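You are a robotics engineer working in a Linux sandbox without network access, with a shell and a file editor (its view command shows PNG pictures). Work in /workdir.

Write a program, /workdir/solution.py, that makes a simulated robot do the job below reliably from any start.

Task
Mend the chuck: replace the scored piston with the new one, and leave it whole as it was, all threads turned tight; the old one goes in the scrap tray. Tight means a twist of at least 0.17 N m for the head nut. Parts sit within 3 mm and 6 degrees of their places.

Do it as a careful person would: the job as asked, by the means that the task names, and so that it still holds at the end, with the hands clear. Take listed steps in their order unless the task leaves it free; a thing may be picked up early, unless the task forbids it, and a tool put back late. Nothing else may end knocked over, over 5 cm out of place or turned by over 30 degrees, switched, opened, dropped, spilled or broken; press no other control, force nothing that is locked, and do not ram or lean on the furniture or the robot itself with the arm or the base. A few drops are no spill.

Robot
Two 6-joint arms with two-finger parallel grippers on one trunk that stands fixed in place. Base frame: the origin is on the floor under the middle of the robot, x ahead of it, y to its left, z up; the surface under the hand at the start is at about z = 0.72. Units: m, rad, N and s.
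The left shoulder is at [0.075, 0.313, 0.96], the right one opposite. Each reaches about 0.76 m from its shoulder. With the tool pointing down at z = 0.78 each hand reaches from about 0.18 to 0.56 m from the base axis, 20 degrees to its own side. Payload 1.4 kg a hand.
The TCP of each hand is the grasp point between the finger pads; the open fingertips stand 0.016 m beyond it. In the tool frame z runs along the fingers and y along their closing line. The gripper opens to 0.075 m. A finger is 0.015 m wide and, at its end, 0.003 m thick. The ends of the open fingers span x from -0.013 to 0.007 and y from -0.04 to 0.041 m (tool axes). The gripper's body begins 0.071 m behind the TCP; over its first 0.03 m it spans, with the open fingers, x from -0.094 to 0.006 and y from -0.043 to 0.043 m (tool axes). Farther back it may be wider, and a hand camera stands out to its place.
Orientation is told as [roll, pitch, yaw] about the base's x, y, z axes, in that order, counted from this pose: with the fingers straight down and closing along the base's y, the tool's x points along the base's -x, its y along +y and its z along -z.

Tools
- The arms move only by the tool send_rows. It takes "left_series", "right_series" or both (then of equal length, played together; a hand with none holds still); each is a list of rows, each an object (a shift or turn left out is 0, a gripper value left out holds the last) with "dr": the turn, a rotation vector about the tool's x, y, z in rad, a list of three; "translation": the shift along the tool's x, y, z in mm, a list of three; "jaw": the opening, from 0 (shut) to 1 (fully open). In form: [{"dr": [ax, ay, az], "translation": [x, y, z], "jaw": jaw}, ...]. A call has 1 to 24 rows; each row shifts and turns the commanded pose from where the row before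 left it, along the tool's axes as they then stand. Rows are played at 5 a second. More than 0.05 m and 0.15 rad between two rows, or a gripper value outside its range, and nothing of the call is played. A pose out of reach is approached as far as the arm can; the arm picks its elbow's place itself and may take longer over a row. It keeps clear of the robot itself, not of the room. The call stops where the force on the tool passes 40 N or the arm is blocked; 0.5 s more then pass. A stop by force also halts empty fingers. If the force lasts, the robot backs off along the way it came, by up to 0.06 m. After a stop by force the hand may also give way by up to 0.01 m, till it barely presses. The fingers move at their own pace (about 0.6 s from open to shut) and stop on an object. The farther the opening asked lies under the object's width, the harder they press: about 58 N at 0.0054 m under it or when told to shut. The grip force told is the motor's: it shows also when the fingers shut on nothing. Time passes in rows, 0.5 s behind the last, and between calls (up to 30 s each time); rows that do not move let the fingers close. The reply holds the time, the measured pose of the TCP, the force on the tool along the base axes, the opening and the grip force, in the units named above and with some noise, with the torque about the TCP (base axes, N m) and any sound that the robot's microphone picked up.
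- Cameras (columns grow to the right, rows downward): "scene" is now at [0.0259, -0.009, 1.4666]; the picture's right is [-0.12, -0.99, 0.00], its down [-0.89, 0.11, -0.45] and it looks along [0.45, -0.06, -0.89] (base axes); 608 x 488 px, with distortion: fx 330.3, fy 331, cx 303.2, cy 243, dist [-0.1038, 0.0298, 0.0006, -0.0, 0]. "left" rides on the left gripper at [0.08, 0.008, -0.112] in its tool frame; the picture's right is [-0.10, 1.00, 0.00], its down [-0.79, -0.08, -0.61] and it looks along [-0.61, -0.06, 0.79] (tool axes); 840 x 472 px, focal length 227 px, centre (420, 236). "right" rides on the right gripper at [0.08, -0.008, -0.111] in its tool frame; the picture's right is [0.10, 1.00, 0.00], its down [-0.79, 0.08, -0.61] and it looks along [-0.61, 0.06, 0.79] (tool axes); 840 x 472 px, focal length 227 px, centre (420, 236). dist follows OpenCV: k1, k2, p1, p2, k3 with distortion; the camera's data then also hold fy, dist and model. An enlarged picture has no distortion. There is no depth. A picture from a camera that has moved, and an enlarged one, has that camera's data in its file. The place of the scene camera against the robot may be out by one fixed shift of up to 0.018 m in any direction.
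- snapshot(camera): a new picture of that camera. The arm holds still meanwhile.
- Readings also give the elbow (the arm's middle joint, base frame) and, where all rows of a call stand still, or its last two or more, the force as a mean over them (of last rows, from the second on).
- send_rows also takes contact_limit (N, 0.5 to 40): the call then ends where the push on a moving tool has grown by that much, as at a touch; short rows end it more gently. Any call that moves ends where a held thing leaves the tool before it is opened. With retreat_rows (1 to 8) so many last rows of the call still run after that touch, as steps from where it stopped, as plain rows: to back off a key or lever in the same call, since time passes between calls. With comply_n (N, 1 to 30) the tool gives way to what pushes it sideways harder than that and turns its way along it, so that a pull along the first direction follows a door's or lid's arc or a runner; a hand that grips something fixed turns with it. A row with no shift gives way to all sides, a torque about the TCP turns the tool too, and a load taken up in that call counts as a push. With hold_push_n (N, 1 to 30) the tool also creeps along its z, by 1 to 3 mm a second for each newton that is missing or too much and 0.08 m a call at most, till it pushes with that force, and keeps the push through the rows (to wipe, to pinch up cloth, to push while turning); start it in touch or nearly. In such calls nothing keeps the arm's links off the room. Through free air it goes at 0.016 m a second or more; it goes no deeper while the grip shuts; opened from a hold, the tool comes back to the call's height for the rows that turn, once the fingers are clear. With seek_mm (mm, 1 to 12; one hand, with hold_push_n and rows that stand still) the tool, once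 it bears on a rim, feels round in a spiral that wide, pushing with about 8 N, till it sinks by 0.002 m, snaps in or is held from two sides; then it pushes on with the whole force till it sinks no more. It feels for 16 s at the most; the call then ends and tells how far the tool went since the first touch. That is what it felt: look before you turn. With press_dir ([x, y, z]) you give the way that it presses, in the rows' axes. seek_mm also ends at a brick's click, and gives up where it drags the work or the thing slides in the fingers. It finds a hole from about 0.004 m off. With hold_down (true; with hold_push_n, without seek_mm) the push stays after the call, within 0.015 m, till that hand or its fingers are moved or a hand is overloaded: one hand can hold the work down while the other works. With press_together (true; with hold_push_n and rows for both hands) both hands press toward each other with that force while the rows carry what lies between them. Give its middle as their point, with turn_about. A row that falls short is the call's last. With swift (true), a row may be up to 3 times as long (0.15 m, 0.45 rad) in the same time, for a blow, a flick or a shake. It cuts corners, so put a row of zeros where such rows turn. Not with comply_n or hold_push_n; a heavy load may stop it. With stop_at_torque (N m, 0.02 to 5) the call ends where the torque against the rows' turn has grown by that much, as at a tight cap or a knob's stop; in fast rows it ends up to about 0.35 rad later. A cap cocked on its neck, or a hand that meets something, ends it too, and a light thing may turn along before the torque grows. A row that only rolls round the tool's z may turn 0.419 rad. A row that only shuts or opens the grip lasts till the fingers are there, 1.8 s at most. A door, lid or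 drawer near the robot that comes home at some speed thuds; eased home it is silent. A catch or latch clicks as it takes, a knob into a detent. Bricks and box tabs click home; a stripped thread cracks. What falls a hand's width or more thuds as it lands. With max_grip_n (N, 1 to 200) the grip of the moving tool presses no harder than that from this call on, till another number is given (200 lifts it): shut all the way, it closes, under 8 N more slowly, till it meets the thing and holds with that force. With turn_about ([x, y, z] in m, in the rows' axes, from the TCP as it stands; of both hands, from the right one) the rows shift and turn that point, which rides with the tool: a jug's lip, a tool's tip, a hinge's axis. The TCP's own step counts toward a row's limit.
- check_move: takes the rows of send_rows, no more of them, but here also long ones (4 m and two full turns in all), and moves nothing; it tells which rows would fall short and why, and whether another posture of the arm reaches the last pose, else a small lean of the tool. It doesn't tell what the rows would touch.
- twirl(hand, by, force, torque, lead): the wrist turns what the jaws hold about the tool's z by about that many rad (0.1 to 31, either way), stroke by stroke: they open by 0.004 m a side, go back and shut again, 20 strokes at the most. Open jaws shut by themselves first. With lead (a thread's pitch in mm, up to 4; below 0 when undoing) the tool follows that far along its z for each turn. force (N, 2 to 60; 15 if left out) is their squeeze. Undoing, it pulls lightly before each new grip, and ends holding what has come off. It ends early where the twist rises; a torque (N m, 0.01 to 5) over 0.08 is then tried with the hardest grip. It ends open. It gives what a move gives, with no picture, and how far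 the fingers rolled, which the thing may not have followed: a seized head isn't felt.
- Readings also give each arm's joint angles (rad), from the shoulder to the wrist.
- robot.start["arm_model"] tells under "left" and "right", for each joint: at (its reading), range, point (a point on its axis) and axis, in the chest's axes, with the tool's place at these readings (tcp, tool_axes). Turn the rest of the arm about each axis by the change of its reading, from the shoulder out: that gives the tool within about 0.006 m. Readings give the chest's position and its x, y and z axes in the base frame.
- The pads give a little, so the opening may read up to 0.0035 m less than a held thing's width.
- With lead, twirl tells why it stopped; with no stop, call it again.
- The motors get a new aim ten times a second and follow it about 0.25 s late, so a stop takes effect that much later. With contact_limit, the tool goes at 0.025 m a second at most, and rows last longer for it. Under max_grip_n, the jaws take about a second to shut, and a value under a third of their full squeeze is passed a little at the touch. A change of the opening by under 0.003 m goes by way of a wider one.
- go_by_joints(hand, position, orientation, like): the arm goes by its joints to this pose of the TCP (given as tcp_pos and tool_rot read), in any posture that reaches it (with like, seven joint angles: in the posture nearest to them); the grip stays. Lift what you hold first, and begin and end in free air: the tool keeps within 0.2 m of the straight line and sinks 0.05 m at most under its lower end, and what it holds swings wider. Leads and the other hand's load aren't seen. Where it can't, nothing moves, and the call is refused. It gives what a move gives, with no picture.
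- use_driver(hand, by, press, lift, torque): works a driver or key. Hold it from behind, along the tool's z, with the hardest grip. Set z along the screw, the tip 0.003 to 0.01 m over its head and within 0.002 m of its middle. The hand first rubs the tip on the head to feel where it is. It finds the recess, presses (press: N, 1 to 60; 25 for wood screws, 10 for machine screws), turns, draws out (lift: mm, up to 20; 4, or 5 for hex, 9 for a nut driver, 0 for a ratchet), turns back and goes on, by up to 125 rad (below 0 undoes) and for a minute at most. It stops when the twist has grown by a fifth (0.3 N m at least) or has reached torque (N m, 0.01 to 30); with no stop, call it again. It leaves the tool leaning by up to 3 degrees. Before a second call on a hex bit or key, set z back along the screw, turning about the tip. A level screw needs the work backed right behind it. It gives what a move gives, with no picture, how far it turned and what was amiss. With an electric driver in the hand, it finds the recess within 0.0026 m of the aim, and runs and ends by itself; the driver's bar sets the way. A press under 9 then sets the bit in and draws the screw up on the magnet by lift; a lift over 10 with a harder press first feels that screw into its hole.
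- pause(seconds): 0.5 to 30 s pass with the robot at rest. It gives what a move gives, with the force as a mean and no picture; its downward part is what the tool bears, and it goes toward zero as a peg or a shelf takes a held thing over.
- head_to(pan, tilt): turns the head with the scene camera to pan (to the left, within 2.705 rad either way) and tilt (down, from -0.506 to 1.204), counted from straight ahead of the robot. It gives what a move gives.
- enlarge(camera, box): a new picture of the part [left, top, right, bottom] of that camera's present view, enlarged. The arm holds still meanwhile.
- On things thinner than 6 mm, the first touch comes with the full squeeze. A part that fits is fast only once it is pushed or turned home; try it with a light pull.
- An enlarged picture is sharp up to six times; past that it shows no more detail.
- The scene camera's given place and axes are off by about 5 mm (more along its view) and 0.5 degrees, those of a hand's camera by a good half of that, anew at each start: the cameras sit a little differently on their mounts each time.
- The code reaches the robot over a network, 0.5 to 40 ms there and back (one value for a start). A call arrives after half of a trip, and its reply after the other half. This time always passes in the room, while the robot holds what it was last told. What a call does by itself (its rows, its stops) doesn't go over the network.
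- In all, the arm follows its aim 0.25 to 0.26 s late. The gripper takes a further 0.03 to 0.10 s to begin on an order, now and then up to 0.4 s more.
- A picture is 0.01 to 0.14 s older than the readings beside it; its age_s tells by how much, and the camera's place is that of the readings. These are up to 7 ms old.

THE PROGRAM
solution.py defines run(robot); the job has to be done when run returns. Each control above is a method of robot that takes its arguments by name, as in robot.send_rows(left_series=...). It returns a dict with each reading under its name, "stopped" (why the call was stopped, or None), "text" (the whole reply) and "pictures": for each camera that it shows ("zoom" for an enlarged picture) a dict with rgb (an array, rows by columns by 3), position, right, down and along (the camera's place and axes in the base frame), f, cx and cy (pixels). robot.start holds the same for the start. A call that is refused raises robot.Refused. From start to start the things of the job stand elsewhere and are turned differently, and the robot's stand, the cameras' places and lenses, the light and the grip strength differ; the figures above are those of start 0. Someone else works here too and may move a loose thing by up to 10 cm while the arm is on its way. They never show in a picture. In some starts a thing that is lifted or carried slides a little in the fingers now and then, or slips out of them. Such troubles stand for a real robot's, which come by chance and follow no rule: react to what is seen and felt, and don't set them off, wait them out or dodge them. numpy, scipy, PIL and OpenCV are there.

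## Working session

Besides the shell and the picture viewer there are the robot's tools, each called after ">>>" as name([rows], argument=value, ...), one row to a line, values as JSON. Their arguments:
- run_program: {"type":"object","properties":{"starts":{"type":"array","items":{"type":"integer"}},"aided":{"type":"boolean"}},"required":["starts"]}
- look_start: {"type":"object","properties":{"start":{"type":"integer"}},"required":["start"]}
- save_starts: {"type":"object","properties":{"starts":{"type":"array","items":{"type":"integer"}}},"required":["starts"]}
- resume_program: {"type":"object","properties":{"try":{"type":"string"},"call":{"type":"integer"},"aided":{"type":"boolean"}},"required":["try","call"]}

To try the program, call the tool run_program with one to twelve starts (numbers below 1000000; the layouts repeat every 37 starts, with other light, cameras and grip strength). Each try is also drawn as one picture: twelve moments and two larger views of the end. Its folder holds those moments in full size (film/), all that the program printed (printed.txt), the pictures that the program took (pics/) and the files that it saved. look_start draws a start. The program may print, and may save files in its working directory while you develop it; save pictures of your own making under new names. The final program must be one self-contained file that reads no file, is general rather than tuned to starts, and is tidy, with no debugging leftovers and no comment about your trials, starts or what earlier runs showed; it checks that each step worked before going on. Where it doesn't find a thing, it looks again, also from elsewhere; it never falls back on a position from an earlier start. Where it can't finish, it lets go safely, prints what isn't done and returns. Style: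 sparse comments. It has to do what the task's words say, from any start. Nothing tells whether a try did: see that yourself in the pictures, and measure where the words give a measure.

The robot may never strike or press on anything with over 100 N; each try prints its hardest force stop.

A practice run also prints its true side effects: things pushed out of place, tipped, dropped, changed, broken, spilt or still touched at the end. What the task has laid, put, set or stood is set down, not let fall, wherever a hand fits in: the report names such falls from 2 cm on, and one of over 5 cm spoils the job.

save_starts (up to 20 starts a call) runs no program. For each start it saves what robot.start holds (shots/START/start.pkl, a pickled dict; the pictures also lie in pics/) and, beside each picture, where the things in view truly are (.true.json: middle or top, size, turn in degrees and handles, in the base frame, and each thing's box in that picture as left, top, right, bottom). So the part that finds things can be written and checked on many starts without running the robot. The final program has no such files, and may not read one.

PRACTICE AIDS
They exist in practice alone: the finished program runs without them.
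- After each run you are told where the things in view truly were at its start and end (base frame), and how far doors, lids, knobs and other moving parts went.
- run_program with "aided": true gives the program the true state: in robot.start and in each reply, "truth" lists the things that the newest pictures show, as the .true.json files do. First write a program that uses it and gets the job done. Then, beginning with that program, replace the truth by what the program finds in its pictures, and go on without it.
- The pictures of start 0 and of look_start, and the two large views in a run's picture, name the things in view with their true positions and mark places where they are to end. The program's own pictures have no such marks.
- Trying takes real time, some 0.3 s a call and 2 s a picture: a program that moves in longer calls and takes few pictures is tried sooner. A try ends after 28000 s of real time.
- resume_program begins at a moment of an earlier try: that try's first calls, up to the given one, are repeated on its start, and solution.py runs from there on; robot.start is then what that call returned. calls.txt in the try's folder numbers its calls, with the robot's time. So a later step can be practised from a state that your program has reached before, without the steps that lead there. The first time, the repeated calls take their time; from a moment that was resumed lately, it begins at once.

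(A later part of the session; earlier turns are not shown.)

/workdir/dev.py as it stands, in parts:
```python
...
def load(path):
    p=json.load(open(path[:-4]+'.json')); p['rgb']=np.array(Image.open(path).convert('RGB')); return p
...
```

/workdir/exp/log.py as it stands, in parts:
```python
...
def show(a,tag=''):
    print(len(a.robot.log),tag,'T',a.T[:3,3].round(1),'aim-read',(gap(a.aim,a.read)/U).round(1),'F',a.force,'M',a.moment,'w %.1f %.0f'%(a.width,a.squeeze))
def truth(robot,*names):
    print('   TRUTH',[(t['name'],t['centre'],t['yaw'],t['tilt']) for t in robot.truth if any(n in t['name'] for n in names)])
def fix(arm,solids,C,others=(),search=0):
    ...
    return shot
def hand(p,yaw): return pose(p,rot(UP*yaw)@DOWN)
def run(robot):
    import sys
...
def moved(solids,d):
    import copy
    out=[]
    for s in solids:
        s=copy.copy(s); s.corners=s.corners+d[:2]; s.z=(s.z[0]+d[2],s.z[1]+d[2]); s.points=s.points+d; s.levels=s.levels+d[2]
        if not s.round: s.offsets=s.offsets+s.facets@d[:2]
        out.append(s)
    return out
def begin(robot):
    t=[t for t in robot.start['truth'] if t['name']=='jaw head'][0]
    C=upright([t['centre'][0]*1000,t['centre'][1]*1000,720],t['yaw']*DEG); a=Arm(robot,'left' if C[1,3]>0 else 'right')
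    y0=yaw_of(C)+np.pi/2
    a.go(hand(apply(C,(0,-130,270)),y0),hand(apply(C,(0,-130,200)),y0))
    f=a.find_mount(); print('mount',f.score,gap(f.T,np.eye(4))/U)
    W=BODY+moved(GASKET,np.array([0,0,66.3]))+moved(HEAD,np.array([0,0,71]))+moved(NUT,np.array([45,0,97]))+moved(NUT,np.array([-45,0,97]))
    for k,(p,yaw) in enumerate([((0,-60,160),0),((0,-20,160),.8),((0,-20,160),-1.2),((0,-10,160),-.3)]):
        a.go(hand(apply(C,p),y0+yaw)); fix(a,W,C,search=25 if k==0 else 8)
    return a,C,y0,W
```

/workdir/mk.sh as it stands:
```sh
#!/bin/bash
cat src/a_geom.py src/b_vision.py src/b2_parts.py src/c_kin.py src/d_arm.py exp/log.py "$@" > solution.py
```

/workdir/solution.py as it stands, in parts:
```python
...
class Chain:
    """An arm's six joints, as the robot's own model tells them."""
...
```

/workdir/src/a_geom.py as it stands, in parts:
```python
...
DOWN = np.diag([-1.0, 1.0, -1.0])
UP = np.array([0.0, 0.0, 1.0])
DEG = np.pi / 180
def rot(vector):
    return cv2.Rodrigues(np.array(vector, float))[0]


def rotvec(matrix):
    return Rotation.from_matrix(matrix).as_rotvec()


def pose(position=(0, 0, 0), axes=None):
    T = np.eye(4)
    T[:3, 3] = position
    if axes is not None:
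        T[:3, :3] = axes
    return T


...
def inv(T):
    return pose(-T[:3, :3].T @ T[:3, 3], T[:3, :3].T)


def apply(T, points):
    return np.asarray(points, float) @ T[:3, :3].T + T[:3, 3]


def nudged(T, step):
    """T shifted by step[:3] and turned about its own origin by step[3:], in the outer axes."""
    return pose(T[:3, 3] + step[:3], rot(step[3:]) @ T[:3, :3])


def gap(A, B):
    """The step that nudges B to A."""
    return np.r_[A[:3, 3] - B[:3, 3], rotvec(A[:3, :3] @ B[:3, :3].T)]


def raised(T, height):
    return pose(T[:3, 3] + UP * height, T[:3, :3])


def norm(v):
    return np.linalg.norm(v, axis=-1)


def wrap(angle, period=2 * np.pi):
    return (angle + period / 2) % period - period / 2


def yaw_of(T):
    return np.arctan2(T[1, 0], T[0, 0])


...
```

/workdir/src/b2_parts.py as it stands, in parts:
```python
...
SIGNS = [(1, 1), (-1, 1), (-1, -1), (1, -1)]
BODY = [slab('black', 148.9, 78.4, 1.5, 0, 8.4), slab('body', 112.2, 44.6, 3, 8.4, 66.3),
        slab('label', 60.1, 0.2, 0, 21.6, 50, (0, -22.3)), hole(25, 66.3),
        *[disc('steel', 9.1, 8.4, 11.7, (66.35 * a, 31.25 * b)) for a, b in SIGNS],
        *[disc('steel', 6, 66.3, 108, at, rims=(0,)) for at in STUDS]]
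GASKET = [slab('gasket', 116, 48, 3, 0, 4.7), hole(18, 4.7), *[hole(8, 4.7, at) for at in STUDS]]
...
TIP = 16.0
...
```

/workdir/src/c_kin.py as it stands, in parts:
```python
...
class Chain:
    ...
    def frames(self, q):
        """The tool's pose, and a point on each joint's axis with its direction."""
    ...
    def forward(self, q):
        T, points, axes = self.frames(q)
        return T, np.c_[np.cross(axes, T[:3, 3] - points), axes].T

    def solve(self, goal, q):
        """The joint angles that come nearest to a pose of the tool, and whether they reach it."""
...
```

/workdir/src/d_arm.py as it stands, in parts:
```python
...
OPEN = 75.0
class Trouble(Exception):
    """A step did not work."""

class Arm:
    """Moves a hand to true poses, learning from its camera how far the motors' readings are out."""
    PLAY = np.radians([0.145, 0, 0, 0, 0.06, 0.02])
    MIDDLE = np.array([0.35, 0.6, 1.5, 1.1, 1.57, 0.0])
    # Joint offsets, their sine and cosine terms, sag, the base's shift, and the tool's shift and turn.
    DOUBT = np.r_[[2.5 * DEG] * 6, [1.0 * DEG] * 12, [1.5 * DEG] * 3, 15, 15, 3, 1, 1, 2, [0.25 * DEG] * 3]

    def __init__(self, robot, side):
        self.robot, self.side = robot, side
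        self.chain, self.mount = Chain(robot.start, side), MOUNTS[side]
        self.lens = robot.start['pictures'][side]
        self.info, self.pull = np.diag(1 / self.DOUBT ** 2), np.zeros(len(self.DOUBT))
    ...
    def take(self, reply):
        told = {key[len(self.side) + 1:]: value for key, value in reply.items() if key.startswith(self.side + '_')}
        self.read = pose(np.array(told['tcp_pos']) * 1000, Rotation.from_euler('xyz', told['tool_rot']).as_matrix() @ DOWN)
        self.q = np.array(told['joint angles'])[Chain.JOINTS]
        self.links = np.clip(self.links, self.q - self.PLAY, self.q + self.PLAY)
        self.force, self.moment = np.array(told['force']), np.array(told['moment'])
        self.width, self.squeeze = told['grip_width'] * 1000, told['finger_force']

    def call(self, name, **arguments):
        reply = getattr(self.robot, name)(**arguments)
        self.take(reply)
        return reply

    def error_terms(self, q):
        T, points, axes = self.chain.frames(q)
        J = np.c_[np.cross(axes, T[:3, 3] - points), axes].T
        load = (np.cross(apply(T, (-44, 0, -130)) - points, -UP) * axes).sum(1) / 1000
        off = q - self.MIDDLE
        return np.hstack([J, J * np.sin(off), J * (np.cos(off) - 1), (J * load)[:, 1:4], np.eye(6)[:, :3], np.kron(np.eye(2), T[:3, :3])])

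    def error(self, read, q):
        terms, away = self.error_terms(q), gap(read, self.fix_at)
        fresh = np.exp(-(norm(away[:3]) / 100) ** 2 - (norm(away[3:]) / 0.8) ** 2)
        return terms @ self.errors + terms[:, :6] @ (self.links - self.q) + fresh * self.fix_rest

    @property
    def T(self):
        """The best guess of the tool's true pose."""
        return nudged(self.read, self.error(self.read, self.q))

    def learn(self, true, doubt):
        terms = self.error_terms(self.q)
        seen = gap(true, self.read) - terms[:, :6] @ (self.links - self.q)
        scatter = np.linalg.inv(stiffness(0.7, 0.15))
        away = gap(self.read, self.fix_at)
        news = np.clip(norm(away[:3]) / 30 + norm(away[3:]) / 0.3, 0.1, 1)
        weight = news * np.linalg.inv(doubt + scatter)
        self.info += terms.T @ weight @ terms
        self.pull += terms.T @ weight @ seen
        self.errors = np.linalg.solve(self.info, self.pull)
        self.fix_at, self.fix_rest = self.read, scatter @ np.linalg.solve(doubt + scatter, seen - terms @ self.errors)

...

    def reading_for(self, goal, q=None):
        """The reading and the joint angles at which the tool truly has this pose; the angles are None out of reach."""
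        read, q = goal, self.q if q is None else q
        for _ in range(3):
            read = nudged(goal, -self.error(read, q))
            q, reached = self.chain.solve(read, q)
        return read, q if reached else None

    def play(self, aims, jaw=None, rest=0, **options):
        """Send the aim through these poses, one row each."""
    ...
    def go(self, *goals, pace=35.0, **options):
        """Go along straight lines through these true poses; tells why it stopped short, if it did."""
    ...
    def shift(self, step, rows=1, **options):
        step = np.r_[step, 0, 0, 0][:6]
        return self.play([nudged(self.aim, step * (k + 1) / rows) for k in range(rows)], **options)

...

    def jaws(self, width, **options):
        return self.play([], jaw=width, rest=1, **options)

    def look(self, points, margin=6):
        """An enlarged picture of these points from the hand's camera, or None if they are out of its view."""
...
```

View /workdir/pics/a.png

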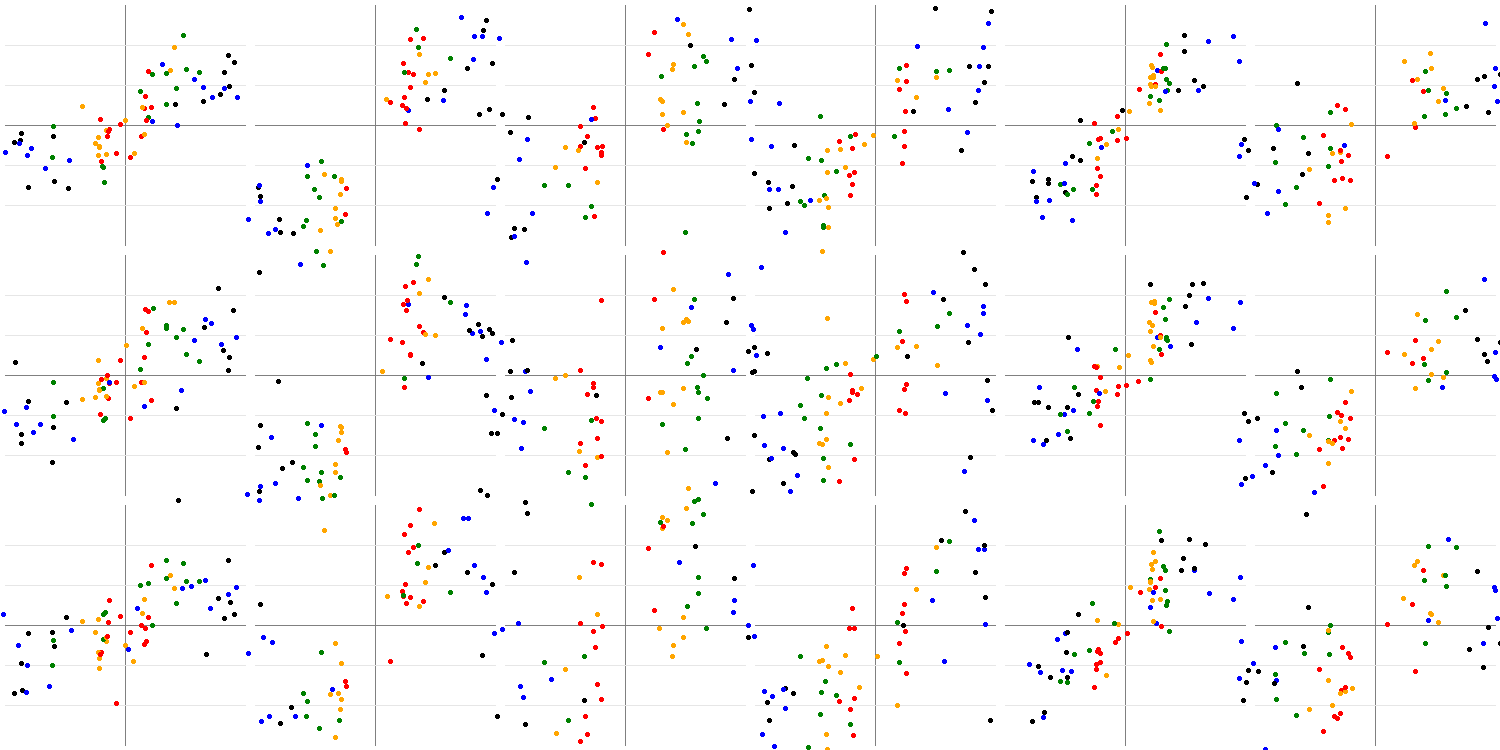

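```bash
cd /workdir && cat > t6.py <<'E'
import numpy as np,glob,pickle
np.set_printoptions(precision=2,suppress=True,linewidth=170)
for r,f in enumerate(sorted(glob.glob('runs/009*/fr.npy'))):
    A=np.load(f); k=A[:,0]; q0,q1,c,q2,q3=[np.degrees(A[:,1+6*i:7+6*i]) for i in range(5)]; e=A[:,31:37]; e2=A[:,37:]
    print('creep',np.sqrt(((e2-e)**2).mean(0))/[1,1,1,.01745,.01745,.01745], np.median(abs(e2-e),0)[:3])
    for j in range(6):
        y=(c-q2)[1:,j]; s=np.sign(c-q0)[1:,j]; prev=(c-q3)[:-1,j]; big=np.tanh((c-q0)[1:,j]/1.5)
        X=np.c_[s,big,prev*(1-abs(big)),prev*abs(big),np.ones(len(y))]; b=np.linalg.lstsq(X,y,rcond=None)[0]
        cr=(q3-q2)[1:,j]
        print(j,b,'res',(y-X@b).std().round(3),'creep along',(cr*s).mean().round(3),'ac',np.corrcoef((y-X@b)[1:],(y-X@b)[:-1])[0,1].round(2))
E
python3 t6.py
cat > exp/e6.py <<'E'
def exp(robot):
    a=Arm(robot,'left')
    mid=hand((400,260,900),0); a.go(mid)
    for st in [(0,0,0),(10,10,10),(-2,0,0),(0,0,-20)]:
        a.shift(st)
        for k in range(5): a.call('pause',seconds=0.5*2**k); print(st,gap(a.aim,a.read)/U,a.force)
        for k in range(3): a.play([],rest=3); print(' rows',gap(a.aim,a.read)/U,a.force)
    for k in range(24): a.shift((0.3*(1 if k<12 else -1),0,0)); print(gap(a.aim,mid)[:3],gap(a.read,mid)[:3],a.force)
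E
./mk.sh exp/e6.py
```

```text
creep [0.47 0.36 0.27 0.08 0.11 0.09] [0.3 0.2 0.1]
0 [0.07 0.13 0.17 0.02 0.01] res 0.11 creep along 0.004 ac 0.14
1 [ 0.24  0.16 -0.09 -0.02 -0.08] res 0.139 creep along 0.001 ac 0.12
2 [ 0.13  0.14 -0.09 -0.08 -0.01] res 0.199 creep along 0.031 ac 0.1
3 [ 0.14  0.16  0.    0.02 -0.04] res 0.172 creep along -0.014 ac -0.01
4 [ 0.1   0.27 -0.03  0.03  0.02] res 0.099 creep along -0.001 ac -0.06
5 [0.16 0.04 0.1  0.05 0.  ] res 0.142 creep along -0.016 ac -0.05
creep [0.42 0.39 0.3  0.07 0.11 0.09] [0.2  0.15 0.1 ]
0 [ 0.06  0.16  0.24  0.04 -0.  ] res 0.132 creep along 0.004 ac -0.02
1 [ 0.32  0.03 -0.02  0.13 -0.09] res 0.156 creep along -0.0 ac 0.12
2 [ 0.17 -0.02  0.09  0.17 -0.03] res 0.235 creep along 0.034 ac 0.08
3 [ 0.08  0.2   0.01  0.28 -0.01] res 0.201 creep along -0.008 ac 0.06
4 [ 0.08  0.2   0.04 -0.17  0.07] res 0.117 creep along -0.0 ac -0.1
5 [ 0.17  0.09  0.24  0.26 -0.07] res 0.134 creep along -0.005 ac 0.02
creep [0.36 0.33 0.25 0.05 0.1  0.09] [0.2 0.1 0.1]
0 [ 0.05  0.13  0.36 -0.01  0.01] res 0.134 creep along 0.001 ac -0.1
1 [ 0.29  0.15  0.37 -0.21 -0.09] res 0.225 creep along 0.002 ac 0.21
2 [0.14 0.21 0.58 0.12 0.05] res 0.323 creep along 0.017 ac 0.26
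3 [ 0.09  0.35  0.48  0.05 -0.09] res 0.217 creep along -0.005 ac 0.17
4 [ 0.1   0.2  -0.02  0.1   0.03] res 0.12 creep along -0.016 ac -0.14
5 [ 0.2  -0.01  0.05 -0.01 -0.07] res 0.175 creep along -0.001 ac 0.12
```

>>> run_program(starts=[3], aided=true)

```text
start 3: the program ran to its end; ended at 109 s after 61 calls; force stops 0; side effects: none; picture: runs/010_start3/film.png
truly, at the start (base frame, m): new piston middle [0.362, -0.28, 0.746], turned -108.0 degrees; head gasket middle [0.485, 0.228, 0.788], turned -90.0 degrees; jaw head middle [0.485, 0.228, 0.808], turned -90.0 degrees; head nut middle [0.485, 0.273, 0.826], turned -90.0 degrees; head nut middle [0.485, 0.183, 0.826], turned -90.0 degrees; scrap tray top [0.43, -0.047, 0.724], turned 145.0 degrees; scrap tray middle [0.43, -0.047, 0.732], turned 145.0 degrees; blue piston tray middle [0.394, -0.267, 0.725], turned -118.0 degrees
truly, at the end (base frame, m): new piston middle [0.362, -0.28, 0.746], turned -108.0 degrees; head gasket middle [0.485, 0.228, 0.788], turned -90.0 degrees; jaw head middle [0.485, 0.228, 0.808], turned -90.0 degrees; head nut middle [0.485, 0.273, 0.826], turned -90.0 degrees; head nut middle [0.485, 0.183, 0.826], turned -90.0 degrees; scrap tray top [0.43, -0.047, 0.724], turned 145.0 degrees; scrap tray middle [0.43, -0.047, 0.732], turned 145.0 degrees; blue piston tray middle [0.394, -0.267, 0.725], turned -118.0 degrees; spray bottle middle [0.6, 0.65, 1.035], turned -20.0 degrees
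```

```bash
cd /workdir && cat runs/010_start3/out.txt
```

```text
(0, 0, 0) [ 0.86  1.01 -2.7   0.12  0.23 -0.07] [-2.3  0.2  0. ]
(0, 0, 0) [ 0.86  0.91 -2.7   0.12  0.23 -0.07] [-2.3  0.4  0.3]
(0, 0, 0) [ 0.76  0.91 -2.7   0.12  0.23 -0.07] [-2.8 -0.2 -0.3]
(0, 0, 0) [ 0.66  0.91 -2.7   0.12  0.23 -0.07] [-2.1  0.4 -0.2]
(0, 0, 0) [ 0.56  0.81 -2.6   0.12  0.23 -0.07] [-2.7 -0.1  0.2]
 rows [ 0.56  0.81 -2.6   0.12  0.23 -0.07] [-2.5 -0.2  0.2]
 rows [ 0.46  0.81 -2.6   0.12  0.23 -0.07] [-0.8  0.2  0.5]
 rows [ 0.46  0.81 -2.6   0.12  0.23 -0.07] [-1.9  0.3 -0.1]
(10, 10, 10) [-0.34 -0.49 -0.6   0.12  0.4  -0.07] [-1.7  0.9 -0.4]
(10, 10, 10) [-0.34 -0.49 -0.6   0.12  0.4  -0.07] [-3.2 -0.5 -0.9]
(10, 10, 10) [-0.44 -0.59 -0.6   0.12  0.4  -0.07] [-2.8 -0.4 -0.8]
(10, 10, 10) [-0.54 -0.59 -0.6   0.12  0.51 -0.07] [-2.3  0.4 -0.9]
(10, 10, 10) [-0.64 -0.69 -0.6   0.12  0.51 -0.07] [-2.4 -0.7  0. ]
 rows [-0.64 -0.69 -0.6   0.12  0.51 -0.07] [-1.5  0.3  0.6]
 rows [-0.64 -0.69 -0.6   0.12  0.51 -0.07] [-2.2 -0.3 -0.3]
 rows [-0.64 -0.69 -0.6   0.12  0.51 -0.07] [-2.6 -0.3  0.6]
(-2, 0, 0) [-1.14 -0.59  0.4   0.01  0.11 -0.07] [ 0.9  0.1 -0.5]
(-2, 0, 0) [-1.04 -0.59  0.4   0.01  0.11 -0.07] [1.1 0.  0.5]
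(-2, 0, 0) [-1.04 -0.59  0.4   0.01  0.11 -0.07] [ 0.7 -0.3  0.5]
(-2, 0, 0) [-0.94 -0.59  0.5   0.01  0.11 -0.07] [ 0.8  1.2 -0.3]
(-2, 0, 0) [-0.84 -0.59  0.5   0.01  0.11 -0.07] [ 0.6 -1.2 -0.1]
 rows [-0.84 -0.59  0.5   0.01  0.11 -0.07] [1.1 0.3 0.1]
 rows [-0.84 -0.59  0.5   0.01  0.11 -0.07] [ 0.  -0.1  0.8]
 rows [-0.74 -0.59  0.5   0.01  0.11 -0.07] [0.7 0.4 0.5]
(0, 0, -20) [-0.14 -0.49 -2.8   0.01  0.11 -0.07] [-1.  -0.5  0.7]
(0, 0, -20) [-0.14 -0.49 -2.7   0.01  0.11 -0.07] [-0.1 -0.2  0.7]
(0, 0, -20) [-0.14 -0.59 -2.7   0.01  0.11 -0.07] [-0.8 -0.7  1.2]
(0, 0, -20) [-0.04 -0.59 -2.6   0.01  0.11 -0.07] [-1.2  0.2  0.4]
(0, 0, -20) [-0.24 -0.69 -2.3   0.01  0.11 -0.07] [-0.1  0.3  0.7]
 rows [-0.14 -0.69 -2.3   0.01  0.11 -0.07] [-1.9 -0.7  0.5]
 rows [-0.14 -0.69 -2.2   0.01  0.11 -0.07] [-1.2  0.4  0.9]
 rows [-0.14 -0.69 -2.2   0.01  0.11 -0.07] [-0.4  0.4  0.3]
[  8.26   9.71 -10.  ] [ 7.7  9.9 -8. ] [-5.9  0.7 -0.8]
[  8.56   9.71 -10.  ] [ 8.  10.2 -7.9] [-1.4 -0.6  0.4]
[  8.86   9.71 -10.  ] [ 8.  10.2 -7.9] [-1.2 -0.1  0.5]
[  9.16   9.71 -10.  ] [ 8.1 10.2 -7.9] [-1.7 -0.2  0.9]
[  9.46   9.71 -10.  ] [ 8.4 10.1 -8.6] [-2.7  0.  -0.2]
[  9.76   9.71 -10.  ] [ 8.4 10.1 -8.5] [-2.1  0.  -0.8]
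[ 10.06   9.71 -10.  ] [ 8.5 10.1 -8.5] [-2.  -0.4 -0.8]
[ 10.36   9.71 -10.  ] [ 9.1 10.  -9.5] [-2.2  0.4 -0.3]
[ 10.66   9.71 -10.  ] [ 9.1 10.  -9.4] [-1.6 -0.2 -0.3]
[ 10.96   9.71 -10.  ] [ 9.1 10.  -9.4] [-1.4 -1.  -0.5]
[ 11.26   9.71 -10.  ] [10.6  9.4 -8.4] [-3.   0.4 -1.1]
[ 11.56   9.71 -10.  ] [10.7  9.5 -8.5] [-2.   0.2 -0.5]
[ 11.26   9.71 -10.  ] [10.8  9.5 -8.5] [-3.  -0.2 -0.3]
[ 10.96   9.71 -10.  ] [10.8  9.4 -8.5] [-2.4  0.8 -0.9]
[ 10.66   9.71 -10.  ] [10.9  9.5 -8.4] [-2.8  1.   0. ]
[ 10.36   9.71 -10.  ] [10.8  9.5 -8.5] [-2.   0.6  0.6]
[ 10.06   9.71 -10.  ] [10.8  9.5 -8.5] [-0.4  0.3  0.3]
[  9.76   9.71 -10.  ] [10.8  9.5 -8.5] [ 0.4  0.3 -0.1]
[  9.46   9.71 -10.  ] [10.8  9.5 -8.5] [ 0.7 -0.2  0.4]
[  9.16   9.71 -10.  ] [  8.2  10.1 -10.7] [-6.1  0.4  0.1]
[  8.86   9.71 -10.  ] [  8.6   9.9 -10.6] [ 0.3  0.6 -0.1]
[  8.56   9.71 -10.  ] [  8.4   9.8 -10.7] [ 1.4 -0.3  0.4]
[  8.26   9.71 -10.  ] [  8.4   9.9 -10.8] [1.8 0.1 0.9]
[  7.96   9.71 -10.  ] [  8.3   9.9 -10.8] [ 1.9 -0.4  0.1]
```

```bash
cd /workdir && python3 - <<'E'
s=open('src/d_arm.py').read()
a=s.index('    def error(self, read, q):'); b=s.index('    def learn(self')
s=s[:a]+'''    def error(self, read, q):
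        away = gap(read, self.fix_at)
        fresh = np.exp(-(norm(away[:3]) / 100) ** 2 - (norm(away[3:]) / 0.8) ** 2)
        return self.error_terms(q) @ self.errors + fresh * self.fix_rest

    @property
    def T(self):
        """The best guess of the tool's true pose."""
        return nudged(self.read, self.error(self.read, self.q) + self.chain.forward(self.q)[1] @ (self.links - self.q))

'''+s[b:]
a=s.index('    def reading_for('); b=s.index('    def jaws(self')
s=s[:a]+'''    def joints_for(self, goal, q=None):
        """The joint angles at which the tool truly has this pose, or None if it is out of reach."""
        if q is None:
            q = self.chain.solve(goal, self.chain.guess(goal))[0]
        read = goal
        for _ in range(3):
            read = nudged(goal, -self.error(read, q))
            q, reached = self.chain.solve(read, q)
        return q if reached else None

    def reaches(self, goal, margin=2 * DEG):
        q = self.joints_for(goal)
        return q is not None and self.chain.room(q) > margin

    def play(self, aims, jaw=None, rest=0, **options):
        """Send the aim through these poses, one row each; tells why it stopped short, if it did."""
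        rows, last = [], self.aim
        for aim in aims:
            step = inv(last) @ aim
            rows.append({'translation': step[:3, 3].tolist(), 'dr': rotvec(step[:3, :3]).tolist()})
            last = aim
        rows += [{'translation': [0, 0, 0]} for _ in range(rest)]
        if jaw is not None:
            rows[0]['jaw'] = float(np.clip(jaw / OPEN, 0, 1))
        for first in range(0, len(rows), 24):
            reply = self.call('send_rows', **{self.side + '_series': rows[first:first + 24]}, **options)
            why = reply['stopped'] or ('out of reach' if 'out of reach' in reply['text'] else None)
            if why:
                self.aim = self.read
                return why
        self.aim = self.read if 'hold_push_n' in options or 'comply_n' in options else last
        return None

    def steer(self, start, path, **options):
        """Lead the joints along a path, aiming ahead of each by what its friction holds back."""
        aims, run, last = [], np.zeros(6), start
        for q in path:
            run = np.where(run * (q - last) < 0, np.clip(run, -0.05 * DEG, 0.05 * DEG), run) + q - last
            ahead = (self.STICK + self.PLAY) * np.clip(run / (0.05 * DEG), -1, 1) + self.DRAG * np.tanh(run / (1.5 * DEG))
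            aims.append(self.chain.frames(q + ahead)[0])
            last = q
        rows = []
        for a, b in zip([self.aim] + aims, aims):
            rows += between(a, b, 48, 0.148)
        return self.play(rows, **options)

    def go(self, *goals, pace=30.0, spin=0.14, **options):
        """Go along straight lines through these true poses."""
        last = self.T
        path = [self.chain.solve(self.read, self.q)[0] + self.links - self.q]
        for goal in goals:
            for T in between(last, goal, pace, spin):
                path.append(self.joints_for(T, path[-1]))
                if path[-1] is None:
                    raise Trouble(f'the {self.side} hand does not reach {T[:3, 3].round()}')
            last = goal
        return self.steer(path[0], path[1:], **options)

    def swing(self, goal, **options):
        """Go to a true pose by the shortest way for the joints."""
        end = self.joints_for(goal)
        if end is None:
            raise Trouble(f'the {self.side} hand does not reach {goal[:3, 3].round()}')
        step = gap(goal, self.T)
        n = int(max(norm(step[:3]) / 30, norm(step[3:]) / 0.13, abs(end - self.q).max() / 0.2)) + 1
        return self.steer(self.q, np.linspace(self.q, end, n + 1)[1:], **options)

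    def settle(self, goal, within=0.6, tries=8):
        """Work against the joints' friction until the tool rests over the goal."""
        for k in range(tries):
            miss = gap(goal, self.T)
            if norm(miss[:2]) < within * (1 + k / tries) and abs(miss[2]) < 2 * within * (1 + k / tries) and norm(miss[3:]) < DEG:
                return True
            self.go(goal)
        return False

'''+s[b:]
s=s.replace("    MIDDLE =","    STICK = np.radians([0.07, 0.28, 0.15, 0.11, 0.09, 0.17])\n    DRAG = np.radians([0.14, 0.11, 0.11, 0.22, 0.22, 0.04])\n    MIDDLE =")
s=s.replace("class Arm:",'''def hand(tip, yaw, lean=0.0):
    """The tool's pose with its fingertips at this point, leaning towards its camera's side."""
    axes = rot(UP * yaw) @ DOWN @ rot((0, -lean, 0))
    return pose(np.array(tip) + UP * 5 * abs(np.sin(lean)), axes) @ pose((0, 0, -TIP))


class Arm:''')
open('src/d_arm.py','w').write(s)
open('src/a_geom.py','a').write('''

def between(A, B, pace, spin):
    """Poses on the straight way from A to B, at most these mm and rad apart."""
    step = gap(B, A)
    n = int(max(norm(step[:3]) / pace, norm(step[3:]) / spin)) + 1
    return [nudged(A, step * (k + 1) / n) for k in range(n)]
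''')
s=open('src/c_kin.py').read()
s+='''
    def guess(self, goal):
        """Joint angles to start solving from: the arm points at the wrist, with the elbow up."""
        wrist = apply(goal, (-44, 0, -170)) - self.points[0]
        bearing = np.arctan2(wrist[1], wrist[0])
        roll = np.clip(wrap(np.arctan2(-goal[0, 1], goal[1, 1]) - bearing), *self.range[5])
        return np.array([-bearing, 0.8, 1.2, 1.0, np.pi / 2, roll])

    def room(self, q):
        """How far the joints are from their ends, and the elbow from being stretched."""
        return min((q - self.range[:, 0]).min(), (self.range[:, 1] - q).min(), (q[2] - 0.3) / 3)
'''
open('src/c_kin.py','w').write(s)
s=open('exp/log.py').read()
s=s.replace("def hand(p,yaw): return pose(p,rot(UP*yaw)@DOWN)\n","")
s=s.replace("a.go(hand(apply(C,(0,-130,270)),y0),hand(apply(C,(0,-130,200)),y0))","a.swing(hand(apply(C,(0,-130,240)),y0)); a.go(hand(apply(C,(0,-130,180)),y0))")
s=s.replace("160","140").replace("a.go(hand(apply(C,p),y0+yaw))","a.swing(hand(apply(C,p),y0+yaw))")
s+='''
def keep(a,name,*more):
    r=a.robot; a.robot=None; pickle.dump((len(r.log),a.__dict__,more),open(name+'.pkl','wb')); a.robot=r; print('KEPT',name,'at call',len(r.log))
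def again(robot,path):
    n,d,more=pickle.load(open('/workdir/runs/'+path+'.pkl','rb')); a=Arm.__new__(Arm); a.__dict__.update(d); a.robot=robot; robot.log=[None]*n; a.take(robot.start)
    return (a,*more)
'''
open('exp/log.py','w').write(s)
E
cat > exp/e7.py <<'E'
def exp(robot):
    a,C,y0,W=begin(robot)
    lo,hi=y0-2.1,y0+1.5
    for sx,spot in((-45,(-120,20)),(45,(-120,-40))):
        W=W[:-3]
        g=hand(apply(C,(sx,0,124)),lo); a.swing(g,jaw=35); fix(a,W,C); a.settle(g,1)
        xy=apply(C,(sx,0,0))[:2]; z=817
        for k in range(14):
            g=hand([*xy,z+10.5],lo); a.go(g,pace=8); a.settle(g,.8)
            a.jaws(0); 
            a.go(*[hand([*xy,z+10.5+.57*t],lo+(hi-lo)*t) for t in np.linspace(0,1,14)[1:]]); show(a,'turned'); z+=.57
            if k in(0,7): fix(a,W,C)
            if k>=8:
                z0=a.T[2,3]; a.go(hand([*xy,z+10.5+5],hi),pace=3); show(a,'pulled %.1f'%(a.T[2,3]-z0)); truth(robot,'nut')
                if a.T[2,3]-z0>3.5: break
                a.go(hand([*xy,z+10.5+1.5],hi))
            a.jaws(35)
            a.go(*[hand([*xy,z+11.5],hi-(hi-lo)*t) for t in np.linspace(0,1,14)[1:]]); show(a,'back')
        a.go(hand([*xy,720+145],hi)); show(a,'up'); fix(a,W,C)
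        a.swing(hand(apply(C,(*spot,145)),y0)); a.go(hand(apply(C,(*spot,20)),y0)); show(a,'over'); fix(a,W,C)
        a.go(hand(apply(C,(*spot,7)),y0),pace=3); show(a,'down'); truth(robot,'nut'); a.jaws(35); a.go(hand(apply(C,(*spot,35)),y0))
        a.look(apply(C,[(spot[0]+20*i,spot[1]+20*j,h) for i,j in SIGNS for h in(0,20)]))
        a.go(hand(apply(C,(*spot,145)),y0)); truth(robot,'nut')
    keep(a,'nuts',C,y0)
    for p,yaw,lean in[((0,-20,125),0,0),((0,-40,110),0,.6),((0,0,125),1.57,0)]:
        a.swing(hand(apply(C,p),y0+yaw,lean),jaw=75); fix(a,W,C)
    g=hand(apply(C,(0,0,80)),y0+np.pi/2); a.go(g,jaw=60); a.settle(g); a.jaws(0); show(a,'head'); fix(a,BODY,C)
    print(a.go(raised(g,50),pace=5,contact_limit=20)); show(a,'up'); fix(a,BODY,C); truth(robot,'head','bush')
    h=hand(apply(C,(0,-120,9)),y0+np.pi/2); a.swing(raised(h,120)); a.go(raised(h,10)); a.go(raised(h,-3),pace=3); show(a,'down'); a.jaws(60); a.go(raised(h,130))
    W=BODY+moved(GASKET,np.array([0,0,66.3]))
    for p,yaw,lean in[((0,-20,125),0,0),((0,-50,90),0,.6),((0,0,115),1.57,0)]:
        a.swing(hand(apply(C,p),y0+yaw,lean),jaw=75); fix(a,W,C)
    print(robot.truth); keep(a,'head',C,y0)
E
./mk.sh exp/e7.py
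```

```text
(no output)
```

>>> run_program(starts=[0], aided=true)

```text
start 0: the program crashed; ended at 281 s after 175 calls; force stops 0; side effects: service nut on the floor; picture: runs/011_start0/film.png
truly, at the start (base frame, m): new piston middle [0.276, -0.257, 0.742], turned -57.0 degrees; head gasket middle [0.435, 0.178, 0.788], turned -90.0 degrees; jaw head middle [0.435, 0.178, 0.808], turned -90.0 degrees; head nut middle [0.435, 0.223, 0.826], turned -90.0 degrees; head nut middle [0.435, 0.133, 0.826], turned -90.0 degrees; scrap tray top [0.453, -0.068, 0.724], turned 18.0 degrees; scrap tray middle [0.453, -0.068, 0.732], turned 18.0 degrees; blue piston tray middle [0.365, -0.272, 0.725], turned -90.0 degrees; spray bottle middle [0.55, 0.6, 1.035], turned -20.0 degrees; sponge middle [0.47, 0.77, 0.916]; leaflet middle [0.661, -0.014, 0.853], turned -91.0 degrees
truly, at the end (base frame, m): new piston middle [0.276, -0.257, 0.742], turned -57.0 degrees; head gasket middle [0.435, 0.178, 0.788], turned -90.0 degrees; guide bush middle [0.435, 0.178, 0.794], turned -90.0 degrees; jaw head middle [0.435, 0.178, 0.808], turned -90.0 degrees; head nut middle [0.16, 0.268, 0.009], turned 79.0 degrees; head nut middle [0.435, 0.133, 0.826], turned -90.0 degrees; scored piston middle [0.435, 0.178, 0.788], turned -90.0 degrees; scrap tray top [0.453, -0.068, 0.724], turned 18.0 degrees; scrap tray middle [0.453, -0.068, 0.732], turned 18.0 degrees; blue piston tray middle [0.365, -0.272, 0.725], turned -90.0 degrees; leaflet middle [0.661, -0.014, 0.853], turned -91.0 degrees; spray bottle middle [0.55, 0.6, 1.035], turned -20.0 degrees
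Traceback (most recent call last):
  File "solution.py", line 661, in run
    try: exp(s)
         ~~~^^^
  File "solution.py", line 705, in exp
    a.go(hand([*xy,720+145],hi)); show(a,'up'); fix(a,W,C)
    ~~~~^^^^^^^^^^^^^^^^^^^^^^^^
  File "solution.py", line 575, in go
    raise Trouble(f'the {self.side} hand does not reach {T[:3, 3].round()}')
<run_path>.Trouble: the left hand does not reach [438. 223. 854.]
```

```bash
cd /workdir; grep -v " back T" runs/011_start0/out.txt | cut -c1-170 | awk 'NR>12'; tail -2 runs/011_start0/out.txt | grep -o "{'name': '[a-z ]*\(bush\|piston\)'[^}]*}"
```

```text
57 turned T [435.6 222.9 846. ] aim-read [ 0.4  0.8  2.4  0.3 -0.6  0.7] F [ 3.7  1.  -0.4] M [-0.15 -0.25 -0.09] w 23.2 58
66 turned T [435.5 223.3 846.1] aim-read [ 0.5  0.8  2.8  0.2 -0.6  0.9] F [ 8.8 -1.8  0.7] M [ 0.12  0.07 -0.08] w 23.6 58
79 turned T [435.6 223.  846. ] aim-read [ 0.6  1.4  3.6  0.1 -0.7  1. ] F [1.9 0.  1. ] M [-0.04 -0.61 -0.14] w 23.6 58
  fix 0.67 377 [-0.49  0.08  0.01 -0.12  0.05  0.07]
91 turned T [435.  222.5 846.1] aim-read [ 1.   1.8  3.8  0.5 -0.9  1.4] F [0.4 1.3 0.2] M [-0.24 -0.64 -0.12] w 23.6 58
92 pulled 0.3 T [433.7 223.  846.4] aim-read [ 1.8 -1.3  9.9  0.5 -1.2  0.4] F [-11.4   0.3  -4.1] M [-0.15 -0.54  0.03] w 23.9 58
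   TRUTH [('head nut', [0.435, 0.223, 0.831], -35.0, 0), ('head nut', [0.435, 0.133, 0.826], -90.0, 0)]
104 turned T [435.1 223.  846.8] aim-read [ 0.9  1.2  3.7  0.5 -1.   1. ] F [1.9 1.1 1.2] M [-0.22 -0.61 -0.11] w 23.6 58
105 pulled 0.1 T [434.2 222.6 846.9] aim-read [ 0.3 -0.4  9.2  0.8 -1.   0.6] F [-2.   0.4 -3.4] M [-0.29 -0.29 -0.05] w 23.6 58
   TRUTH [('head nut', [0.435, 0.223, 0.832], 170.0, 0), ('head nut', [0.435, 0.133, 0.826], -90.0, 0)]
119 turned T [435.5 222.8 847.5] aim-read [ 0.5  1.4  3.6  0.1 -0.9  0.4] F [ 5.9 -0.6 -0.6] M [-0.01  0.02 -0.05] w 23.2 58
120 pulled 3.3 T [436.9 223.1 850.8] aim-read [-1.2 -0.3  6.5  0.5 -0.9 -0.1] F [ 7.2 -0.7 -2.3] M [-0.06  0.07 -0.01] w 23.2 58
   TRUTH [('head nut', [0.437, 0.223, 0.835], 16.0, 1), ('head nut', [0.435, 0.133, 0.826], -90.0, 0)]
136 turned T [438.  225.3 847.7] aim-read [-1.9 -1.1  4.1 -0.1 -0.6  0.4] F [ 8.9 -2.2 -0.9] M [ 0.09  0.07 -0.01] w 0.0 40
137 pulled 2.3 T [435.9 224.  850. ] aim-read [-2.2 -1.9  6.9 -0.2 -0.8 -0. ] F [ 0.4  0.8 -2.3] M [-0.01 -0.03 -0.06] w 0.0 40
   TRUTH [('head nut', [0.424, 0.214, 0.83], 40.0, 154), ('head nut', [0.435, 0.133, 0.826], -90.0, 0)]
   # 140 send_rows 234.1 None ['heard: thud']
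153 turned T [438.2 224.5 848.4] aim-read [-2.1 -0.1  3.9 -0.1 -0.7  0.1] F [ 8.7 -2.  -1.6] M [ 0.1   0.12 -0.12] w 0.0 44
154 pulled 2.9 T [437.  224.6 851.3] aim-read [-3.4 -2.2  6.2 -0.1 -0.5 -0.2] F [ 1.   0.9 -0.6] M [ 0.02 -0.08  0.01] w 0.0 44
   TRUTH [('head nut', [0.16, 0.268, 0.009], 79.0, 180), ('head nut', [0.435, 0.133, 0.826], -90.0, 0)]
170 turned T [437.1 223.6 848.7] aim-read [-1.   0.2  4.3 -0.2 -0.8  0.6] F [ 1.8 -0.8  0.6] M [-0.01  0.03 -0.07] w 0.0 44
171 pulled 2.4 T [435.8 224.2 851. ] aim-read [-2.  -1.6  6.9  0.  -0.7 -0.1] F [ 0.7 -0.4 -1.8] M [-0.01 -0.05 -0.01] w 0.0 44
   TRUTH [('head nut', [0.16, 0.268, 0.009], 79.0, 180), ('head nut', [0.435, 0.133, 0.826], -90.0, 0)]
```

```bash
cd /workdir && cat > t6.py <<'E'
exec(open('solution.py').read())
import glob
for f in sorted(glob.glob('runs/009*/')):
    A=np.load(f+'fr.npy'); L=pickle.load(open(f+'log.pkl','rb')); P=[l[3] for l in L if l[1]=='pause']
    st=pickle.load(open('shots/%s/start.pkl'%f.split('start')[1][:-1],'rb')); ch=Chain(st,'left')
    q0,q1,c,q2,q3=[A[:,1+6*i:7+6*i] for i in range(5)]
    tau=np.array([ch.forward(q)[1].T@np.r_[np.array(p['left_force'])/1000,p['left_moment']] for q,p in zip(q3,P)])
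    d=c-q3
    print(f,'K',np.array([np.polyfit(d[:,j],tau[:,j],1)[0] for j in range(6)]),'corr',np.array([np.corrcoef(d[:,j],tau[:,j])[0,1] for j in range(6)]),'tau sd',tau.std(0),'mean',tau.mean(0))
E
python3 t6.py
```

```text
runs/009_start18/ K [-25.72  20.77 -90.45  62.05  -2.73  -3.25] corr [-0.38  0.54 -0.64  0.65 -0.13 -0.36] tau sd [0.2  0.25 0.69 0.51 0.1  0.04] mean [ 0.02  0.01 -0.    0.01 -0.01  0.  ]
runs/009_start3/ K [-19.48  15.75 -51.75  41.97  -2.99  -3.96] corr [-0.34  0.41 -0.38  0.47 -0.13 -0.43] tau sd [0.18 0.25 0.61 0.43 0.09 0.04] mean [ 0.    0.07  0.02 -0.02 -0.    0.01]
runs/009_start5/ K [-35.    16.07 -48.37  37.97  -0.43  -4.67] corr [-0.46  0.52 -0.54  0.52 -0.02 -0.43] tau sd [0.23 0.24 0.68 0.49 0.11 0.05] mean [ 0.01  0.02  0.02  0.01 -0.    0.01]
```

```bash
cd /workdir && cat >> t6.py <<'E'
    S=np.diag([1e-3]*3+[1]*3)
    X=np.array([-np.linalg.inv((S@ch.forward(q)[1]).T)*dd for q,dd in zip(q3,d)])
    for name,sl,key in(('F',slice(0,3),'left_force'),('M',slice(3,6),'left_moment')):
        Y=np.array([p[key] for p in P]); x=X[:,sl].reshape(-1,6); b=np.linalg.lstsq(x,Y.ravel(),rcond=None)[0]
        print('  ',name,b,'sd',Y.std(0),'res',(Y-(x@b).reshape(-1,3)).std(0))
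E
python3 t6.py
```

```text
runs/009_start18/ K [-25.72  20.77 -90.45  62.05  -2.73  -3.25] corr [-0.38  0.54 -0.64  0.65 -0.13 -0.36] tau sd [0.2  0.25 0.69 0.51 0.1  0.04] mean [ 0.02  0.01 -0.    0.01 -0.01  0.  ]
   F [20.94 63.4   1.73 24.55 96.66  6.49] sd [2.24 0.61 0.65] res [1.16 0.56 0.62]
   M [ 1.74  1.7  -2.49  4.41  4.69  2.87] sd [0.03 0.04 0.03] res [0.03 0.02 0.03]
runs/009_start3/ K [-19.48  15.75 -51.75  41.97  -2.99  -3.96] corr [-0.34  0.41 -0.38  0.47 -0.13 -0.43] tau sd [0.18 0.25 0.61 0.43 0.09 0.04] mean [ 0.    0.07  0.02 -0.02 -0.    0.01]
   F [  17.42   56.81  -10.41   23.12 -291.11    2.56] sd [1.89 0.61 0.61] res [1.11 0.54 0.63]
   M [-0.81  1.71 -3.12  4.09  4.99  3.15] sd [0.03 0.03 0.03] res [0.03 0.02 0.02]
runs/009_start5/ K [-35.    16.07 -48.37  37.97  -0.43  -4.67] corr [-0.46  0.52 -0.54  0.52 -0.02 -0.43] tau sd [0.23 0.24 0.68 0.49 0.11 0.05] mean [ 0.01  0.02  0.02  0.01 -0.    0.01]
   F [ 38.23  59.87 -11.76  25.05 -13.03   4.1 ] sd [2.18 0.69 0.56] res [1.3  0.59 0.66]
   M [-2.24  3.45 -3.55  3.7   4.04  2.82] sd [0.03 0.04 0.03] res [0.03 0.02 0.03]
```

```bash
cd /workdir && python3 - <<'E'
s=open('src/d_arm.py').read()
s=s.replace("rows += between(a, b, 48, 0.148)","rows += between(a, b, 48, 0.44 if options.get('swift') else 0.148)")
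open('src/d_arm.py','w').write(s)
s=open('exp/log.py').read()
s=s.replace("    y0=yaw_of(C)+np.pi/2\n","    y0=yaw_of(C)+np.pi/2\n    b=Arm(robot,'right' if a.side=='left' else 'left'); b.swing(hand((250,350*(1 if b.side=='left' else -1),975),0))\n")
s=s.replace("[((0,-60,140),0),((0,-20,140),.8),((0,-20,140),-1.2),((0,-10,140),-.3)]","[((0,-60,140),0),((0,-20,140),.8),((0,-20,140),-.7),((0,-10,140),-.2)]").replace("a.swing(hand(apply(C,p),y0+yaw))","a.swing(hand(apply(C,p),y0+yaw,.1+.3*(C[0,3]>480)))")
open('exp/log.py','w').write(s)
E
cat > exp/e7.py <<'E'
def sweep(arm, stud):
    bearing = np.arctan2(*(stud - arm.chain.points[0])[1::-1])
    best = (0, 0, 0, 0)
    for lean in np.radians([0, 12, 22, 32]):
        first = None
        for yaw in bearing + np.radians(np.arange(-126, 127, 7)):
            if all(arm.reaches(hand(stud + UP * h, yaw, lean)) for h in (40, 10)):
                first = yaw if first is None else first
                best = max(best, (yaw - first - lean, lean, first, yaw))
            else:
                first = None
        if best[0] > 3: break
    return best[1:]
def exp(robot):
    a,C,y0,W=begin(robot)
    for sx,spot in((-45,(-110,-70)),(45,(110,-110))):
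        W=W[:-3]; stud=apply(C,(sx,0,97)); t0=time.time(); lean,lo,hi=sweep(a,stud); print('sweep',lean/DEG,lo/DEG,hi/DEG,time.time()-t0)
        at=lambda h,yaw: hand(stud+UP*h,yaw,lean)
        a.swing(at(38,lo),jaw=45); fix(a,W,C); z=10.5
        for k in range(25):
            a.go(at(z,lo),pace=8); a.settle(at(z,lo),1.0)
            a.jaws(0); z0=a.T[2,3]
            a.go(*[at(z+9*min(1,3*t),lo+(hi-lo)*t) for t in np.linspace(0,1,12)[1:]],spin=.4,swift=True); z+=(hi-lo)/2/np.pi
            show(a,'turned %.1f'%(a.T[2,3]-z0)); truth(robot,'nut')
            if a.T[2,3]-z0>3.5: break
            if k in(0,7): fix(a,W,C)
            a.jaws(45)
            a.go(*[at(z+7*min(1,4-4*t),hi-(hi-lo)*t) for t in np.linspace(0,1,12)[1:]],spin=.4,swift=True); print('back',gap(a.T,at(z,lo))/U)
        a.go(at(38,hi)); show(a,'up'); fix(a,W,C)
        a.swing(hand(apply(C,(*spot,135)),y0,.3)); a.go(hand(apply(C,(*spot,20)),y0,lean)); show(a,'over'); fix(a,W,C)
        a.go(hand(apply(C,(*spot,6)),y0,lean),pace=3); show(a,'down'); truth(robot,'nut'); a.go(a.T); a.jaws(35); a.go(hand(apply(C,(*spot,35)),y0,lean))
        a.look(apply(C,[(spot[0]+20*i,spot[1]+20*j,h) for i,j in SIGNS for h in(0,20)]))
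        a.go(hand(apply(C,(*spot,135)),y0,.3)); truth(robot,'nut')
    keep(a,'nuts',C,y0)
    for p,yaw,lean in[((0,-20,125),0,0.3),((0,-40,110),0,.6),((0,0,125),1.57,0)]:
        a.swing(hand(apply(C,p),y0+yaw,lean),jaw=75); fix(a,W,C)
    for name,z,low,spot,yaw,up in[('head',80,9,(0,-110),1.57,50),('bush',73,6,(-120,0),0,45),('gasket',65,0,(0,-170),1.57,50),('piston',74,28,(110,-60),0,70)]:
        g=hand(apply(C,(0,0,z)),y0+yaw); a.swing(hand(apply(C,(0,0,125)),y0+yaw),jaw=62 if yaw else 40); a.go(g,pace=10); a.settle(g); a.jaws(0); show(a,name); fix(a,BODY,C)
        print(a.go(raised(g,up),pace=5,contact_limit=20)); show(a,'up'); fix(a,BODY,C); truth(robot,'head','bush','pist')
        h=hand(apply(C,(*spot,low)),y0+yaw); a.swing(raised(h,120)); a.go(raised(h,10)); a.go(raised(h,-3),pace=3); show(a,'down'); a.go(a.T); a.jaws(60); a.go(raised(h,30))
        box=apply(C,[(spot[0]+(65 if yaw else 20)*i,spot[1]+(30 if yaw else 20)*j,h) for i,j in SIGNS for h in(0,45)]); a.look(box); a.go(raised(h,125))
        W=BODY+(moved(GASKET,np.array([0,0,66.3])) if name in('head','bush') else [])
        for p,yaw,lean in[((0,-50,95),0,.6),((0,0,115),1.57,0)]:
            a.swing(hand(apply(C,p),y0+yaw,lean),jaw=75); fix(a,W,C)
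        print([(t['name'],t.get('size'),t.get('foot_top_z')) for t in robot.truth if 'bush' in t['name']]); keep(a,name,C,y0)
E
./mk.sh exp/e7.py
```

```text
(no output)
```

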